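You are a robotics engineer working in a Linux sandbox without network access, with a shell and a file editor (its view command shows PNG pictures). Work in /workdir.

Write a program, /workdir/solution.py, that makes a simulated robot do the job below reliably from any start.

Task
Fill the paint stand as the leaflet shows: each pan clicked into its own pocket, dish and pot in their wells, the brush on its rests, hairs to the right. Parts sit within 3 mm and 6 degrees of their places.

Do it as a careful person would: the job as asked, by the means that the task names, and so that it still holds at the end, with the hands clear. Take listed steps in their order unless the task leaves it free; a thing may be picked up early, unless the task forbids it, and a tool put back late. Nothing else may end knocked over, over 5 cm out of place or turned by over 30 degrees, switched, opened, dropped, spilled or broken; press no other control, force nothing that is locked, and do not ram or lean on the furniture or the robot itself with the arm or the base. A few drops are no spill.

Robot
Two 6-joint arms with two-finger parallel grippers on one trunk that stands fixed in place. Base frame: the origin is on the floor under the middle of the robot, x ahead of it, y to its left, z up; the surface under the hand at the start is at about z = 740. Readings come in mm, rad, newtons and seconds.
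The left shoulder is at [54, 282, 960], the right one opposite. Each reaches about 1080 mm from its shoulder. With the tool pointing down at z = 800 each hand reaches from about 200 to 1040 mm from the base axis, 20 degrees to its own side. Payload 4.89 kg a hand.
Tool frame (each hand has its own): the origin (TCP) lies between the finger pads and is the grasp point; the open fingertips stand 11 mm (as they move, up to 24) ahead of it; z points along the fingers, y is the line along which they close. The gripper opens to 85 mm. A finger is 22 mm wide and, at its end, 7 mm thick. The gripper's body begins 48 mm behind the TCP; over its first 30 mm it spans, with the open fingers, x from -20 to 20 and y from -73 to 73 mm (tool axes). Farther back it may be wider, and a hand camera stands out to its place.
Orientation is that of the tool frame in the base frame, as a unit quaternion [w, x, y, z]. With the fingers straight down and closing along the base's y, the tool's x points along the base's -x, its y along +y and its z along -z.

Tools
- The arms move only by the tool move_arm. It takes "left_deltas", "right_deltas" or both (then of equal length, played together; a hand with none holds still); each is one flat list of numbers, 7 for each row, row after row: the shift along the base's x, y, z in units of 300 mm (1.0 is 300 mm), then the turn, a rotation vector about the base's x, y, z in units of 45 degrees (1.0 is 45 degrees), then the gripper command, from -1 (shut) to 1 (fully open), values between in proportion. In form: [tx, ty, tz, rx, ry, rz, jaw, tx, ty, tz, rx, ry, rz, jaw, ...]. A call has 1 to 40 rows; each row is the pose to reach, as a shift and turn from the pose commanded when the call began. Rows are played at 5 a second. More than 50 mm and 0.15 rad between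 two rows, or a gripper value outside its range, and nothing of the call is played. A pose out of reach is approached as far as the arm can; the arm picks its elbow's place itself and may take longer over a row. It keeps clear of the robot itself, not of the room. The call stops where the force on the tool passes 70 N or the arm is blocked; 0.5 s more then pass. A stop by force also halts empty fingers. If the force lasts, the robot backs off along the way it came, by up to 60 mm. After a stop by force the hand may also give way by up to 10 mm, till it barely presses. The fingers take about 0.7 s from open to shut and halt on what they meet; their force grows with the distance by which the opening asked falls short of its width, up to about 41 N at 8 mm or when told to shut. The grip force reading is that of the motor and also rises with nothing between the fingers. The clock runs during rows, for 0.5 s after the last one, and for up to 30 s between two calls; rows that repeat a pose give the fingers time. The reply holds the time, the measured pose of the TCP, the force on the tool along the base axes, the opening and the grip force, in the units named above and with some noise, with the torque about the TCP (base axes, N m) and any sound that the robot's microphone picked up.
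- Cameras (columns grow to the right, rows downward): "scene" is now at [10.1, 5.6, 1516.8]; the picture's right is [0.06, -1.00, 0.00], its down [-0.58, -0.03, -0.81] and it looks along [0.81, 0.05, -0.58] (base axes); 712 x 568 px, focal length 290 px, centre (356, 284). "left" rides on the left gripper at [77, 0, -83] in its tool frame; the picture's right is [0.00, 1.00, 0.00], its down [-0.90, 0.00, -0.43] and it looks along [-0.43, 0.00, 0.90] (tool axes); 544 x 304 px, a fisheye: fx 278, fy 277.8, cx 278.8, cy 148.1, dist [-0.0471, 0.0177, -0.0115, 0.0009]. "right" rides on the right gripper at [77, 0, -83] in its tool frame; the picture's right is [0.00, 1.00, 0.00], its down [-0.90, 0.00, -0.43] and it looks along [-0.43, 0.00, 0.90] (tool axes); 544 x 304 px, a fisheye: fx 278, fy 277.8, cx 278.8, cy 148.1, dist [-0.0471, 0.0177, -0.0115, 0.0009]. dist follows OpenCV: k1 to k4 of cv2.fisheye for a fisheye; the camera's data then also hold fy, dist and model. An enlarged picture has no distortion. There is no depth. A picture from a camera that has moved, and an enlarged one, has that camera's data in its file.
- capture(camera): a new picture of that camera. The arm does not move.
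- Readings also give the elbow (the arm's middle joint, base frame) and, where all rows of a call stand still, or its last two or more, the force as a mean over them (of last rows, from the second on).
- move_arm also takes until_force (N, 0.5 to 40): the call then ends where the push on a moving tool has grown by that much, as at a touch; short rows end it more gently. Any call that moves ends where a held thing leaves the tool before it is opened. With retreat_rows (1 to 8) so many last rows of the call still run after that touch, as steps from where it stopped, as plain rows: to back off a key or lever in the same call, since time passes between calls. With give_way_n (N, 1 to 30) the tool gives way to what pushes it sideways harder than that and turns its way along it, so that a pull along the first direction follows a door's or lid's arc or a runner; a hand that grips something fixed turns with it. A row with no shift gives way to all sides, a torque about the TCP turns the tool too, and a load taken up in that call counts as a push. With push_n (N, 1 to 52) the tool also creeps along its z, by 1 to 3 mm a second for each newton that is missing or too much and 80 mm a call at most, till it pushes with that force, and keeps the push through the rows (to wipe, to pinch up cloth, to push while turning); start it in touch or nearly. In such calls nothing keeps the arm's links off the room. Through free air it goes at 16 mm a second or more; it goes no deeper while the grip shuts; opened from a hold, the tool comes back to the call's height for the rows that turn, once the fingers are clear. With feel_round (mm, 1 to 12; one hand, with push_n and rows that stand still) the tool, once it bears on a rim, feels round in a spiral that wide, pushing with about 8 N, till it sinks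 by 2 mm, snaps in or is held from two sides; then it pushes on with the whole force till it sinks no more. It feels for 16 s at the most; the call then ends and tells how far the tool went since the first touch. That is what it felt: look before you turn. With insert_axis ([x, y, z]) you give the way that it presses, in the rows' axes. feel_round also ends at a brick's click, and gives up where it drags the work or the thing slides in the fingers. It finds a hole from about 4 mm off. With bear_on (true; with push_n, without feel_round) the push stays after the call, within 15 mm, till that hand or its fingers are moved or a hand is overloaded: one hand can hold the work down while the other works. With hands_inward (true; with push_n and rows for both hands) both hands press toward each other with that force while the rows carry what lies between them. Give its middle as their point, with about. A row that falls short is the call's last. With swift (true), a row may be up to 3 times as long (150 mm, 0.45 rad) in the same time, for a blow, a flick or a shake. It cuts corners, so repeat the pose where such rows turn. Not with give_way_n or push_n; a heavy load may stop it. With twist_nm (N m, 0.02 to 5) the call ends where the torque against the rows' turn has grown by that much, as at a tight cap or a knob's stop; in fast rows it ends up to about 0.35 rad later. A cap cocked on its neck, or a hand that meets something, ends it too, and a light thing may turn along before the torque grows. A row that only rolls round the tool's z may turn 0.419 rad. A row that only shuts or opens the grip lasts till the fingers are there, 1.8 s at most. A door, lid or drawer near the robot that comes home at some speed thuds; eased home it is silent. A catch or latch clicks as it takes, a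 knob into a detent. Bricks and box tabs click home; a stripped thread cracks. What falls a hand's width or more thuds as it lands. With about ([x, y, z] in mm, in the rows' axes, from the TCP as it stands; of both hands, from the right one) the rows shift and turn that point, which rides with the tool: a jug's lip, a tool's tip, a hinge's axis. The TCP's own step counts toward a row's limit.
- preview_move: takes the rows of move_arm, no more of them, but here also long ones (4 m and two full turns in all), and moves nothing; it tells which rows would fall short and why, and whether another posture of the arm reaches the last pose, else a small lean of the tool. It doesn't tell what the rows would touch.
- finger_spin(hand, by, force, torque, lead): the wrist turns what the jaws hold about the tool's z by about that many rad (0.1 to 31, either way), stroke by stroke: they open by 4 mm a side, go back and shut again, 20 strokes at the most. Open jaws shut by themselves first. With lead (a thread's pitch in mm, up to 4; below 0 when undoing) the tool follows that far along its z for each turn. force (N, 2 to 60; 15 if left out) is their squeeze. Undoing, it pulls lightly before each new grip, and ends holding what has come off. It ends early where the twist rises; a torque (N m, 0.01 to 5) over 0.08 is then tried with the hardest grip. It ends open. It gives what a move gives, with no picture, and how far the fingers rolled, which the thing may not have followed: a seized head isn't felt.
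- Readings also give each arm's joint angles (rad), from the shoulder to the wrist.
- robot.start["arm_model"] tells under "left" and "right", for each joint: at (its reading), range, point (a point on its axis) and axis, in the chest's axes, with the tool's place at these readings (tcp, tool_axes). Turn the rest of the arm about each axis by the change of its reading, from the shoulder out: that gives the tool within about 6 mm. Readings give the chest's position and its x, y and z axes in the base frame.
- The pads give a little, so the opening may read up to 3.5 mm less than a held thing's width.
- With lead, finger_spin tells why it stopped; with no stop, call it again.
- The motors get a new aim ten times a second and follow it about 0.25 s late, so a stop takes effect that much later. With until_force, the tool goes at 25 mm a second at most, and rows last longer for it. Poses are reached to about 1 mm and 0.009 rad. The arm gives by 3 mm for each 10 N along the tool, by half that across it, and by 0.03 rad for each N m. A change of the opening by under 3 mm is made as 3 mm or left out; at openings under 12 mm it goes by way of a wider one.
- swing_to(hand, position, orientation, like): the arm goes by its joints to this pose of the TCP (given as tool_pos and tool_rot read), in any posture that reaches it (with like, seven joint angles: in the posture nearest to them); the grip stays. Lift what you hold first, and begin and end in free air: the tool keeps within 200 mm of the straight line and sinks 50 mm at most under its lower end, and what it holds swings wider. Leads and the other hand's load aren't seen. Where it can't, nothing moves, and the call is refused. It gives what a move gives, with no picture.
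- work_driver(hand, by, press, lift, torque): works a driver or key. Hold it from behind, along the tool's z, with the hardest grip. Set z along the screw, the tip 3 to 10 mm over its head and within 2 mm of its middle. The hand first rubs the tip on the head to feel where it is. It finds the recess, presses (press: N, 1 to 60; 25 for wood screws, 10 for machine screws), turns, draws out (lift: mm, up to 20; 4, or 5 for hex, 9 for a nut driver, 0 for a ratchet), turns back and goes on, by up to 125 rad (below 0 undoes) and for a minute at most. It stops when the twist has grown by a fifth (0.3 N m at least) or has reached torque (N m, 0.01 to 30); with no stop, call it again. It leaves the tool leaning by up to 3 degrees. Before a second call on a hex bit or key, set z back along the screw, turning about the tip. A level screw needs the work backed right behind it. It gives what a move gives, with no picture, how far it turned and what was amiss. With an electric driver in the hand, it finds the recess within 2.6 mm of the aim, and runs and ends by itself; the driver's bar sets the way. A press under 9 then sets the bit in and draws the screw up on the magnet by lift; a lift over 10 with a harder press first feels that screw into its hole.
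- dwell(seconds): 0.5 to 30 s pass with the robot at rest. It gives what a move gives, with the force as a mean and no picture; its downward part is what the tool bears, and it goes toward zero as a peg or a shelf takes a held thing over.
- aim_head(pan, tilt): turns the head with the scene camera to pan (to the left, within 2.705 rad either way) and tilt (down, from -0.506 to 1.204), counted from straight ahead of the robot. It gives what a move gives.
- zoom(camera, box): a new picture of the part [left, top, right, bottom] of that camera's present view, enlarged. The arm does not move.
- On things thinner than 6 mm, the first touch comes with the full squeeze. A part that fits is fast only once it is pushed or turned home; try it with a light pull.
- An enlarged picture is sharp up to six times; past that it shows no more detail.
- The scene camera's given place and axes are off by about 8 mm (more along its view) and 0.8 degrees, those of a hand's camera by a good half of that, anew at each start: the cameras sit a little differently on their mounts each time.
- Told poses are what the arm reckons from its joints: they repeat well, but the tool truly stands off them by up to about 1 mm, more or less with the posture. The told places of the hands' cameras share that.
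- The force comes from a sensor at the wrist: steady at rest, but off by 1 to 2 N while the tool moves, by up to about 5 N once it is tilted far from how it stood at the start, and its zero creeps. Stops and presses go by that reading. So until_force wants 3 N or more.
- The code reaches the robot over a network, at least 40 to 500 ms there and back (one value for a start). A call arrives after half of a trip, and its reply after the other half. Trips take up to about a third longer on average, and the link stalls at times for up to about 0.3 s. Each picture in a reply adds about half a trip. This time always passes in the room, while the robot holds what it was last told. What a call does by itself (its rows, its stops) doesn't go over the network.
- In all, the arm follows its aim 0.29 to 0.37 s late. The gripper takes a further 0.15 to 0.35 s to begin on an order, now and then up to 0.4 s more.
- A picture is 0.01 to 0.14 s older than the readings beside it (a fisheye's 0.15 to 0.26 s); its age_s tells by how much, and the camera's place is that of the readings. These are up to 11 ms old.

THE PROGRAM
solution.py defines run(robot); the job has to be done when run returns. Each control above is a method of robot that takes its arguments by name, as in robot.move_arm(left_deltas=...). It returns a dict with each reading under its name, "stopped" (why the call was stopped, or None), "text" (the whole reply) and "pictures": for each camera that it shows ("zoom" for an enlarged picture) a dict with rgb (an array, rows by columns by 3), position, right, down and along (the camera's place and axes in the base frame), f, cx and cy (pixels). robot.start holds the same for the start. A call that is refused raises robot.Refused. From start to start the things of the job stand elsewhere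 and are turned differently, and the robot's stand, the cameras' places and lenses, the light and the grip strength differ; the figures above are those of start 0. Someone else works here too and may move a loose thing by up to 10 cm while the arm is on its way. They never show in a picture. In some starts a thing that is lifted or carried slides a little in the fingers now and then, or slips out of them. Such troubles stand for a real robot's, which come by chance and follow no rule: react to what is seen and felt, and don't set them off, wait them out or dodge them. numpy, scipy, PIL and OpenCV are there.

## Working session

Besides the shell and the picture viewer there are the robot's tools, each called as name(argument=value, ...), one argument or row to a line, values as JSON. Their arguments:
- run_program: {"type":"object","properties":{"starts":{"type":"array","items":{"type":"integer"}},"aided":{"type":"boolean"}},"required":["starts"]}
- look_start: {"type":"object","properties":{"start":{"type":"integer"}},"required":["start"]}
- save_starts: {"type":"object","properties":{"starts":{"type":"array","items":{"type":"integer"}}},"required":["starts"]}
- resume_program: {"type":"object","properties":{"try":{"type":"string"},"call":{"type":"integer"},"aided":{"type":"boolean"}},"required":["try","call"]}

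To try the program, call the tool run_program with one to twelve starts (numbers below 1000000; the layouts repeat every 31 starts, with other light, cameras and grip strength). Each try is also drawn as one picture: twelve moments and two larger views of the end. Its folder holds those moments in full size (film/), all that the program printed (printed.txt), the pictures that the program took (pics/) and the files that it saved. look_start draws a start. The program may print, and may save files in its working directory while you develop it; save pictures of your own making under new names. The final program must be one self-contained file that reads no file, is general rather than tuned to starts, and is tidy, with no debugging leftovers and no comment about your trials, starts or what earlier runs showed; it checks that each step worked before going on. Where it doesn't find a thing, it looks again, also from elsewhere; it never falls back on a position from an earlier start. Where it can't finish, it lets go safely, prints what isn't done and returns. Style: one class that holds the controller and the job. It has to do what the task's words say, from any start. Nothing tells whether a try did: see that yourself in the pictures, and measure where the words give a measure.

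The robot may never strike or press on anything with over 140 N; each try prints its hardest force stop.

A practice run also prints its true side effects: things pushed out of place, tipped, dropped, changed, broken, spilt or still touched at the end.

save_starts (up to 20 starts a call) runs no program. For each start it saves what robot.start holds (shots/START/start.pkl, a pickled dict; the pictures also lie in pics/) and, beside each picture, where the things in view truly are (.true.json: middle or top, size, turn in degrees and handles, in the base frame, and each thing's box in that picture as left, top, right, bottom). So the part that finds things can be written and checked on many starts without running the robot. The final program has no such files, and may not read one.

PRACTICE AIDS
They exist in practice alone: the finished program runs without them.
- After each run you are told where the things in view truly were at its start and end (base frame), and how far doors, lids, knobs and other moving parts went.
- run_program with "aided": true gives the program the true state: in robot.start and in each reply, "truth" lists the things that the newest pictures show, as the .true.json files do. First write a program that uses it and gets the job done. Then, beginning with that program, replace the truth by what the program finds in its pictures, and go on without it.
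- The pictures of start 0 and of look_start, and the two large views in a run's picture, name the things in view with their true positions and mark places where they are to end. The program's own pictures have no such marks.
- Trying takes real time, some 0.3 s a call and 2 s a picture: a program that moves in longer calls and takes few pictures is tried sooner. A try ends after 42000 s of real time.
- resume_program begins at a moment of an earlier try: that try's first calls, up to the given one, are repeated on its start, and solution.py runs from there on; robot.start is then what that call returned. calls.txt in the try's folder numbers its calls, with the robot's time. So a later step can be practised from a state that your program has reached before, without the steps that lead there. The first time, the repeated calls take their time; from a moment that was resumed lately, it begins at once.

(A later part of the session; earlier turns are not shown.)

```bash
cd /workdir && sed -n 900,1390p solution.py
```

```text
        known = self.stand
        self.find_stand()
        if drift(before, self.stand) > 12:
            raise RuntimeError("the stand has moved")
        head = camera_pose(self.lenses["scene"])
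        self.mounts["scene"] = inverse(head) @ known @ inverse(self.stand) @ head
        self.stand = known
        self.seen.clear()

    def calibrate(self):
        self.call("aim_head", pan=0.0, tilt=0.78)
        self.lenses["scene"] = self.call("capture", camera="scene")["pictures"]["scene"]
        for _ in range(3):
            try:
                self.survey()
                self.feel_table("left")
                self.calibrate_cameras()
                return
            except self.troubles as trouble:
                self.recover(f"calibrating: {trouble}")
        raise RuntimeError("the cameras could not be calibrated")

    # ------------------------------------------------------------ choosing grips

    def leaned(self, hand, tips, width):
        """The tool pose that puts the fingertips at a place, leaning about the line
        along which they close if the arm needs that to reach; and that lean."""
        for lean in sorted(np.radians(np.arange(-36, 37, 3)), key=abs):
            pose = (raised(tips, 11 * abs(np.sin(lean))) @ frame(turn=(0, lean, 0))
                    @ flat(z=tip_length(width)) @ DOWN)
            if self.posture(hand, raised(pose, 20)).stretch <= LONGEST_STRETCH:
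                return pose, abs(lean)
        return pose, np.inf

    def obstacles(self, but=None, stand=True):
        """Poses and bodies of the stand and of all parts but one."""
        return ([(raised(self.stand, -2), body) for body in [STAND_BODY] + RESTS if stand]
                + [(pose, PARTS[name].body) for name, pose in self.parts().items() if name != but])

    def plan_grip(self, name):
        """The best grip on a part. Only a proper one will do to put it in;
        any other serves to move it to where it can be gripped properly."""
        part, pose = PARTS[name], self.seen[name]
        top = part.body[:, 2].max()
        base = flat(*apply(pose, (0, 0, top)) - (0, 0, top), yaw_of(pose))
        ways = [(flat(slide, 0, tips, turn), part.width,
                 0.1 * abs(slide - part.slides[0]) + 0.2 * abs(tips - part.tips[0]), True)
                for turn, slide, tips in
                product(part.turns if name == "pot" else (0, np.pi), part.slides, part.tips)]
        if name in PANS:
            ways += [(flat(yaw=k * np.pi / 2) @ flat(slide * (1, 1.7)[k % 2], 0, top - depth),
                      np.ptp(part.body[:, 1 - k % 2]), 22 - depth + 0.1 * abs(slide), False)
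                     for k, slide, depth in product(range(4), (0, 5, -5, 9, -9), (9, 3.5))]
        room, obstacles = free_room(self.bare), self.obstacles(name)
        grips = []
        for place, width, cost, proper in ways:
            hold = base @ place
            tool, lean = self.leaned(part.hand, hold, width)
            opening = width + (6 if name in PANS else 11)
            gap = clearance(tool, opening, obstacles)
            if name != "brush" and hold[2, 3] < self.table + TRAY_RIM - 1:
                ends = np.vstack([finger_slices(opening, side)[0] for side in (-1, 1)])
                gap = min(gap, rim_distance(map_value(room, apply(tool, ends))).min())
            held = inverse(tool) @ base
            roll = max(abs(self.posture(part.hand, end).roll)
                       for end in (tool, self.seat_for(name, held) @ inverse(held)))
            failures = sum(norm(offset(tool, other)[:3]) < 3 and abs(tool[:3, 1] @ other[:3, 1]) > 0.95
                           for other in self.spurned)
            cost += 40 * lean + 12 * max(0, 1.5 - gap) + roll + 200 * max(0, roll - 2.7) + 25 * failures
            grips.append(SimpleNamespace(tool=tool, width=width, opening=opening, cost=cost,
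                                         proper=proper and lean == 0 and tilt_of(pose) < 0.12))
        best = min(grips, key=lambda grip: grip.cost)
        if np.isinf(best.cost):
            del self.seen[name]
            raise RuntimeError("it lies out of reach")
        return best

    def seat_for(self, name, held):
        """The part's place in the stand, of its like turns the easiest for the wrist."""
        part = PARTS[name]
        return min((self.stand @ part.seat @ flat(yaw=turn) for turn in part.turns),
                   key=lambda seat: abs(self.posture(part.hand, seat @ inverse(held)).roll))

    # ------------------------------------------------------------ handling a part

    def hover(self, name):
        """Take the hand to where it has a part before its camera, and forget the part's pose.
        Gives that pose."""
        hand, grip = PARTS[name].hand, self.plan_grip(name)
        above = raised(grip.tool, max(45, self.table + TRAVEL + 20 - grip.tool[2, 3]))
        self.travel(hand, self.within_reach(hand, above), grip.opening)
        return self.seen.pop(name)

    def sight(self, name):
        """Hover over a part until it is seen where it was expected."""
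        part = PARTS[name]
        if name not in self.seen:
            self.search(name)
        for _ in range(7):
            expected = self.hover(name)
            for radius in (norm(part.body[:, :2]).max() + 40, 170):
                view = self.look(part.hand, expected[:3, 3], radius)
                if name in self.note_parts(view, [name], expected[2, 3]):
                    shift, turn = mismatch(name, expected, self.seen[name])
                    if norm(shift) < 12 and turn < 0.25:
                        return
                    break
            if name not in self.seen and not self.roll_over(name, view):
                self.search(name, expected[:2, 3])
        raise RuntimeError("it is not where it was seen")

    def note_face(self, view):
        """Note where the view shows a tumbled pan. Gives the face that it turns up, or None."""
        others = [(pose, PARTS[name].body) for name, pose in self.parts().items()
                  if name in self.done or name not in PANS]
        for face, pose in find_faces(view, (self.table + 2, self.table + 15), self.fingers()):
            top = apply(pose, (0, 0, FACES[face][2]))
            beside = box_distance((*top[:2], self.table + 8), self.stand, STAND_BODY)
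            supported = beside < 2 if pose[2, 3] > self.table + 8 else beside > 0
            if supported and all(box_distance(top, *other) > 5 for other in others):
                self.seen[face] = pose
                return face
        return None

    def roll_over(self, name, view):
        """If the view shows a tumbled pan, roll it by a quarter turn on a bare spot.
        It always rolls the same way, so that it stands after three turns at most."""
        hand = PARTS[name].hand
        face = self.note_face(view) if name in PAINTS else None
        for _ in range(2):
            face = face and self.note_face(self.look(hand, self.hover(face)[:3, 3], 110))
        if face is None:
            return False
        if self.pick(face):
            spot = self.bare_spot(hand)
            self.carry(face, raised(spot, 30) @ flat(yaw=yaw_of(DOWN @ self.held)))
            leaning = spot @ frame(turn=(0, ROLLING_LEAN, 0)) @ flat(z=tip_length(30)) @ DOWN
            self.go(hand, raised(leaning, 35))
            self.check_hold(hand, self.lower(hand, leaning))
            self.release(face)
            self.seen[face] = spot
        else:
            self.set_aside(face)
        self.seen[name] = self.seen.pop(face)
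        return True

    def pick(self, name):
        """Take hold of a part, after a last look from just above it. Tells whether the grip
        is a proper one."""
        part, pose, grip = PARTS[name], self.seen[name], self.plan_grip(name)
        hand = part.hand
        depth = apply(pose, part.body)[:, 2].max() - (grip.tool[2, 3] - tip_length(grip.width))
        self.spurned.append(grip.tool)
        self.travel(hand, raised(grip.tool, depth + 8), grip.opening)
        fresh = self.measure_part(name, pose)
        if fresh is None:
            raise RuntimeError("it is gone")
        self.seen[name] = fresh
        shift, turn = mismatch(name, pose, fresh)
        if norm(shift[:2]) > 3.5 or turn > 0.1 + tilt_of(pose) / 2:
            raise RuntimeError("it has moved")
        # A brush that lies aslant looks higher than it is.
        excess = max(0, fresh[2, 3] - self.table - 26) if name == "brush" else 0
        tool = flat(*shift) @ grip.tool
        if self.lower(hand, raised(tool, -excess)):
            if self.tool(hand)[2, 3] - tool[2, 3] > depth - 3:
                raise RuntimeError("the fingers met something")
            self.move(hand, raised(self.tool(hand), 1))
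        if abs(self.set_fingers(hand, 0) - grip.width) > 4:
            self.set_fingers(hand, grip.opening)
            raise RuntimeError("the fingers missed it")
        self.spurned.pop()
        self.holding, self.held = name, inverse(self.tool(hand)) @ raised(fresh, -excess)
        self.held[1, 3] = 0
        return grip.proper

    def measure_part(self, name, pose):
        """The exact pose of a part that is close before the hand's camera, or None."""
        part = PARTS[name]
        view = self.look(part.hand, apply(pose, (0, 0, part.body[:, 2].max())),
                         1.15 * norm(part.body[:, :2]).max() + 8)
        held_by = self.tool(part.hand) if name == self.holding else None
        fresh, score = fit(view, name, pose, spread_of(view, name, pose), 3, held_by=held_by)
        if name in FACES:
            return fresh if score > 0.4 else None
        if score < 0.75:
            fresh = find_parts(view, name, pose[2, 3]).get(name)
        if fresh is None:
            return None
        rise = mismatch(name, pose, fresh)[0][2]
        if name == self.holding and abs(rise) < 0.8:
            # The height in the hand is known better than one picture tells it.
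            way = apply(fresh, (0, 0, part.body[:, 2].max())) - view.pose[:3, 3]
            fresh = flat(*-way * rise / way[2]) @ fresh
        return min((fresh @ flat(yaw=turn) for turn in part.turns),
                   key=lambda like: norm(offset(pose, like)[3:]))

    def carry(self, name, target):
        """Carry the held part to a pose, no higher than what lies on the way demands."""
        part = PARTS[name]
        start = self.tool(part.hand) @ self.held
        stations = [target]
        if norm(target[:2, 3] - start[:2, 3]) > 6 or abs(wrap(yaw_of(target) - yaw_of(start))) > 0.15:
            way = np.linspace(start[:3, 3], target[:3, 3], 40)
            height = self.table + (STAND_HEIGHT if name in PANS else TRAY_RESTS)
            for pose, body in self.obstacles(name):
                way[:, 2] = apply(pose, body)[:, 2].max()
                if box_distance(way, pose, body).min() < norm(part.body[:, :2]).max() + 30:
                    height = max(height, way[0, 2])
            height += 8 - part.body[:, 2].min()
            stations = [raised(start, max(0, height - start[2, 3])),
                        raised(target, max(0, height - target[2, 3])), target]
        for station in stations:
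            self.go(part.hand, self.within_reach(part.hand, station @ inverse(self.held)), step=22)

    def release(self, name):
        hand = PARTS[name].hand
        self.seen[name] = self.tool(hand) @ self.held
        self.holding = None
        self.set_fingers(hand, self.readings[f"{hand}_grip_width"] + 7)
        self.go(hand, self.within_reach(hand, raised(self.tool(hand), 30)), step=12)

    def set_aside(self, name):
        """Put the held part down at the nearest place with room all round it."""
        part = PARTS[name]
        pose = self.tool(part.hand) @ self.held
        room = free_room(self.bare)
        away = norm(GRID - pose[:2, 3])
        if name in PANS and map_value(room, pose[None, :3, 3]) < 0:
            room = np.where(away < 60, rim_distance(room), room)        # in its tray will do, too
        lack = norm(part.body[:, :2]).max() + 14 - self.room_around(room, name)
        cost = (away + 30 * np.maximum(0, lack)
                + 30 * np.maximum(0, self.distance(part.hand, GRID) - FAR_REACH + 10))
        for _ in range(3):
            spot = GRID[np.unravel_index(cost.argmin(), cost.shape)]
            target = flat(*spot, self.table - part.body[:, 2].min(), yaw_of(pose))
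            self.carry(name, raised(target, TRAY_RIM + 8))
            self.check_hold(part.hand, self.lower(part.hand, raised(target, -6) @ inverse(self.held)))
            if (self.tool(part.hand) @ self.held)[2, 3] - target[2, 3] < 6:
                break
            cost += 500 * (norm(GRID - spot) < 45)      # something is in the way here
        self.release(name)

    def insert(self, name):
        """Line the held part up over its place by sight, lower it in and let go."""
        part = PARTS[name]
        hand = part.hand
        seat = inverse(self.stand) @ self.seat_for(name, self.held)
        for _ in range(4):
            if self.distance(hand, (self.stand @ seat)[:3, 3]) > FAR_REACH + 10:
                break
            self.carry(name, raised(self.stand @ seat, 19))
            self.clicked.discard(name)
            if not self.measure_stand(hand, (self.stand @ seat)[:3, 3]):
                continue
            pose = self.measure_part(name, self.tool(hand) @ self.held)
            if pose is None:
                self.check_hold(hand, True)
                break
            self.check_hold(hand)
            self.held = inverse(self.tool(hand)) @ pose
            if tilt_of(DOWN @ self.held) > 0.2:
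                break
            shift, turn = mismatch(name, pose, self.stand @ seat)
            if norm(shift[:2]) < 4 and turn < 0.06 and self.sink(name, self.stand @ seat):
                self.release(name)
                return
        self.set_aside(name)
        raise RuntimeError("it could not be lined up with its place")

    def sink(self, name, seat):
        """Lower the held part, feeling for the hole if it meets its edge. Tells whether it went in."""
        hand = PARTS[name].hand
        goal = seat @ inverse(self.held)
        self.go(hand, raised(goal, WELL_DEPTH + 5))
        stopped = self.lower(hand, raised(goal, -5))
        self.check_hold(hand)
        bottom = goal[2, 3]
        if name != "brush":
            # Where the fingertips meet the stand first, the part sinks the rest by itself.
            bottom = max(bottom, self.table + STAND_HEIGHT + tip_length(PARTS[name].width) - 1.5)
            if bottom + 2.7 < self.tool(hand)[2, 3] < goal[2, 3] + WELL_DEPTH + 2:
                self.move(hand, settle=5, push_n=10, feel_round=3)
                self.check_hold(hand)
        return stopped and self.tool(hand)[2, 3] <= bottom + 2.7

    def sits(self, name):
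        """Whether a part just seen from above is in its place."""
        part = PARTS[name]
        if not self.lies_on_stand(name):
            return False
        self.measure_stand(part.hand, self.seen[name][:3, 3])
        shift, turn = mismatch(name, self.stand @ part.seat, self.seen[name])
        if name == "brush":
            return norm(shift[:2]) < 1.8 and turn < 0.03
        return norm(shift[:2]) < 2 and shift[2] < (3 if name in PAINTS else 1.8) and turn < 0.09

    def lies_on_stand(self, name):
        return name in self.seen and box_distance(self.seen[name][:3, 3], self.stand, STAND_BODY) < 20

    def click(self, name):
        """Press on a pan that sits in its pocket until it is heard to snap home."""
        hand, opening = PARTS[name].hand, 14
        press = inverse(self.stand) @ raised(self.seat_for(name, DOWN), 13 + tip_length(opening)) @ DOWN
        self.travel(hand, raised(self.stand @ press, 9), opening)
        if not self.measure_stand(hand, self.seen[name][:3, 3]):
            raise RuntimeError("the stand has moved")
        tool = self.stand @ press
        if self.lower(hand, raised(tool, -4)) and self.tool(hand)[2, 3] - tool[2, 3] < 4:
            for force in (30, 40, 50):
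                if name not in self.clicked:
                    self.move(hand, settle=7, push_n=force, give_way_n=3)
        self.go(hand, raised(self.tool(hand), 30), step=10)
        if name not in self.clicked:
            raise RuntimeError("it did not click")

    def fit_part(self, name):
        """Get one part into its place, trying again after a mishap."""
        self.current, self.spurned, self.searches, failures = name, [], 0, 0
        for attempt in range(14):
            try:
                if failures == 2:
                    failures = 0
                    self.survey()
                if attempt > 1 or not self.lies_on_stand(name):
                    self.draw_stand_near()
                self.park("left" if PARTS[name].hand == "right" else "right")
                self.sight(name)
                if self.sits(name):
                    if name in PAINTS and name not in self.clicked:
                        self.click(name)
                    self.done.append(name)
                    del self.seen[name]
                    return
                if self.pick(name):
                    self.insert(name)
                else:
                    self.set_aside(name)
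            except self.troubles as trouble:
                failures += 1
                self.recover(f"{name}: {trouble}")
                if name not in self.seen and self.searches > 2:
                    return

    def recover(self, trouble):
        print(trouble)
        for hand in SIDES:
            self.let_go(hand)
        self.seen = {name: pose for name, pose in self.seen.items() if name in ORDER}
        self.mishaps += 1
        if self.mishaps > 30:
            raise RuntimeError("too much has gone wrong")

    def let_go(self, hand):
        """Put down what the hand holds and lift it clear, as far as that can be done."""
        for step in (lambda: self.holding and self.set_aside(self.holding),
                     lambda: self.holding and self.release(self.holding),
                     lambda: self.rise(hand, TRAVEL)):
            try:
                step()
            except self.troubles as trouble:
                print(f"while letting go: {trouble}")

    # ------------------------------------------------------------ moving the stand

    def crowding(self, shifts):
        """For each straight shift of the stand, by how much it would come too near other things."""
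        room = free_room(self.bare)
        outline = apply(self.stand, rectangle_edges(0, 0, 250, 144, 0, 14, False, corner=0)[:, 0])
        way = shifts[:, None, None] * np.linspace(0, 1, 16)[:, None, None]
        gaps = map_value(room, outline[:, :2] + way).min(2)
        return np.maximum(0, min(15, gaps[0, 0]) - gaps).max(1)

    def slide_stand(self, goal):
        """Pinch the stand and slide it over the table to a pose, or as near as an arm reaches."""
        holds, parts = [], self.obstacles(stand=False)
        for hand, (place, width, name), turn in product(SIDES, STAND_HOLDS, (0, np.pi)):
            tool, lean = self.leaned(hand, self.stand @ place @ flat(yaw=turn), width)
            if (name is None or name in self.done) and clearance(tool, width + 8, parts) > 1:
                hold = inverse(self.stand) @ tool
                ends = [self.posture(hand, stand @ hold) for stand in (self.stand, goal)]
                cost = (300 * lean + max(0, ends[1].stretch - LONGEST_STRETCH)
                        + 0.1 * norm(place[:2, 3]) + 0.1 * max(end.stretch for end in ends)
                        + max(abs(end.roll) for end in ends))
                holds.append((cost, hand, hold, width))
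        cost, hand, hold, width = min(holds, key=lambda option: option[0])
        if np.isinf(cost):
            raise RuntimeError("the stand is out of reach")
        self.travel(hand, self.within_reach(hand, raised(self.stand @ hold, 65)), width + 8)
        for height in (65, 14):
            self.go(hand, self.within_reach(hand, raised(self.stand @ hold, height)))
            if not self.measure_stand(hand, apply(self.stand, (*hold[:2, 3], 0))):
                raise RuntimeError("the stand has moved")
        self.lower(hand, self.stand @ hold)
        try:
            if abs(self.set_fingers(hand, 0) - width) > 4:
                raise RuntimeError("the fingers missed the stand")
            start = self.tool(hand)
            slide = flat(*goal[:2, 3], self.stand[2, 3], yaw_of(goal)) @ inverse(levelled(self.stand))
            self.move(hand, self.within_reach(hand, slide @ start), step=5, until_force=15)
            self.stand = self.tool(hand) @ inverse(start) @ self.stand
        finally:
            self.set_fingers(hand, width + 8)
            self.go(hand, self.within_reach(hand, raised(self.tool(hand), 20)), step=10)
            self.rise(hand, TRAVEL)

    def draw_stand_near(self):
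        """Slide the stand to where the arms reach all places that are still to be filled."""
        def farthest(shifts):
            parts = [PARTS[name] for name in ORDER if name not in self.done]
            return np.max([self.distance(part.hand, (self.stand @ part.seat)[:2, 3] + shifts)
                           for part in parts], 0)

        for _ in range(3):
            if farthest(np.zeros(2)) <= FAR_REACH:
                return
            self.survey()
            if self.home is None:
                self.home = self.stand
            shifts = box(np.arange(-350, 1, 10), np.arange(-160, 161, 10), (0,))[:, :2]
            cost = (np.maximum(0, farthest(shifts) - EASY_REACH) + 0.1 * norm(shifts)
                    + 5 * np.maximum(0, farthest(shifts) - FAR_REACH + 10) + 8 * self.crowding(shifts))
            self.slide_stand(flat(*shifts[cost.argmin()]) @ self.stand)
            self.survey()
        if farthest(np.zeros(2)) > FAR_REACH:
            raise RuntimeError("the stand could not be drawn within reach")

    def stand_is_home(self):
        return self.home is None or norm(self.home[:2, 3] - self.stand[:2, 3]) < 35

    def put_stand_back(self):
        """Slide the stand back to where it stood, or just beside what is in the way there."""
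        aside = box(np.arange(-32, 33, 4), np.arange(-32, 33, 4), (0,))[:, :2]
        for _ in range(4):
            try:
                self.survey()
                if self.stand_is_home():
                    return
                cost = norm(aside) + 3 * self.crowding(self.home[:2, 3] - self.stand[:2, 3] + aside)
                self.slide_stand(flat(*aside[cost.argmin()]) @ self.home)
            except self.troubles as trouble:
                self.recover(f"putting the stand back: {trouble}")

    # ------------------------------------------------------------ the job

    def review(self):
        """Look the stand over with the head camera; what is in doubt no longer counts as done."""
        self.find_stand()
        view = self.look("scene", self.stand[:3, 3], 190)
        stand = self.stand_in(view)
        if stand is not None:
            self.stand = stand
        poses = self.parts()
        for name in list(self.done):
            hidden = [apply(poses[other], PARTS[other].body) for other in ("dish", "pot", "brush")
                      if other in poses and other != name
                      and norm(poses[other][:2, 3]) < norm(poses[name][:2, 3]) + 40]
            pose, score = fit(view, name, poses[name], spread_of(view, name, poses[name]), 3, hidden)
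            shift, turn = mismatch(name, poses[name], pose)
            if score < 0.6 or norm(shift) > 2.2 or turn > 0.08:
                self.done.remove(name)
                self.seen[name] = poses[name]

    def run(self):
        try:
            self.calibrate()
            self.survey()
            for rounds_left in (2, 1, 0):
                for name in ORDER:
                    if name not in self.done:
                        self.fit_part(name)
                self.put_stand_back()
                if rounds_left:
                    self.review()
                if len(self.done) == len(ORDER):
                    break
        except self.troubles as trouble:
            print(f"Stopping: {trouble}")
            for hand in SIDES:
                self.let_go(hand)
        missing = [name for name in ORDER if name not in self.done]
        if not self.stand_is_home():
            missing.append("putting the stand back")
        print("Not done: " + ", ".join(missing) if missing else "The stand is filled.")


def run(robot):
    PaintStandJob(robot).run()
```

View /workdir/dev/a.png

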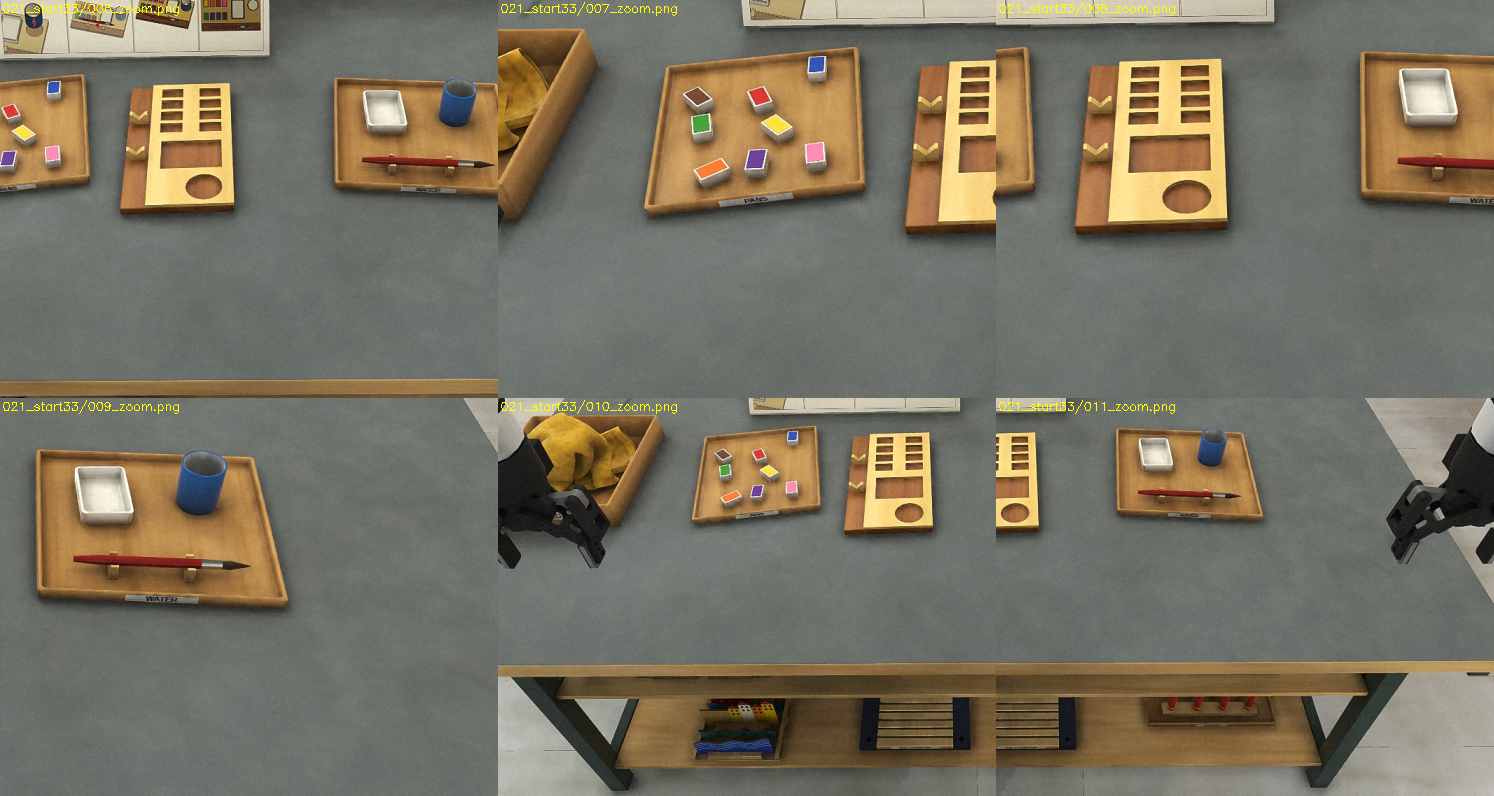

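```bash
cd /workdir && cat > dev/t19.py <<'E'
import glob,re,cv2,numpy as np,os
best={}
for d in sorted(glob.glob('runs/*_start*')):
    n=int(d.split('start')[1])
    z=sorted(glob.glob(d+'/pics/*_zoom.png'))
    if z and int(d[5:8])>=13: best[n%31]=(d,z[0])
ims=[]
for k in sorted(best):
    im=cv2.imread(best[k][1])[:100]
    cv2.putText(im,str(k),(690-10,95),0,0.6,(0,255,255),2); ims.append(im)
while len(ims)%2: ims.append(0*ims[0])
o=np.vstack([np.hstack(ims[i:i+2]) for i in range(0,len(ims),2)])
cv2.imwrite('dev/a.png',o); print(len(best),o.shape)
E
python dev/t19.py
```

```text
31 (1600, 1424, 3)
```

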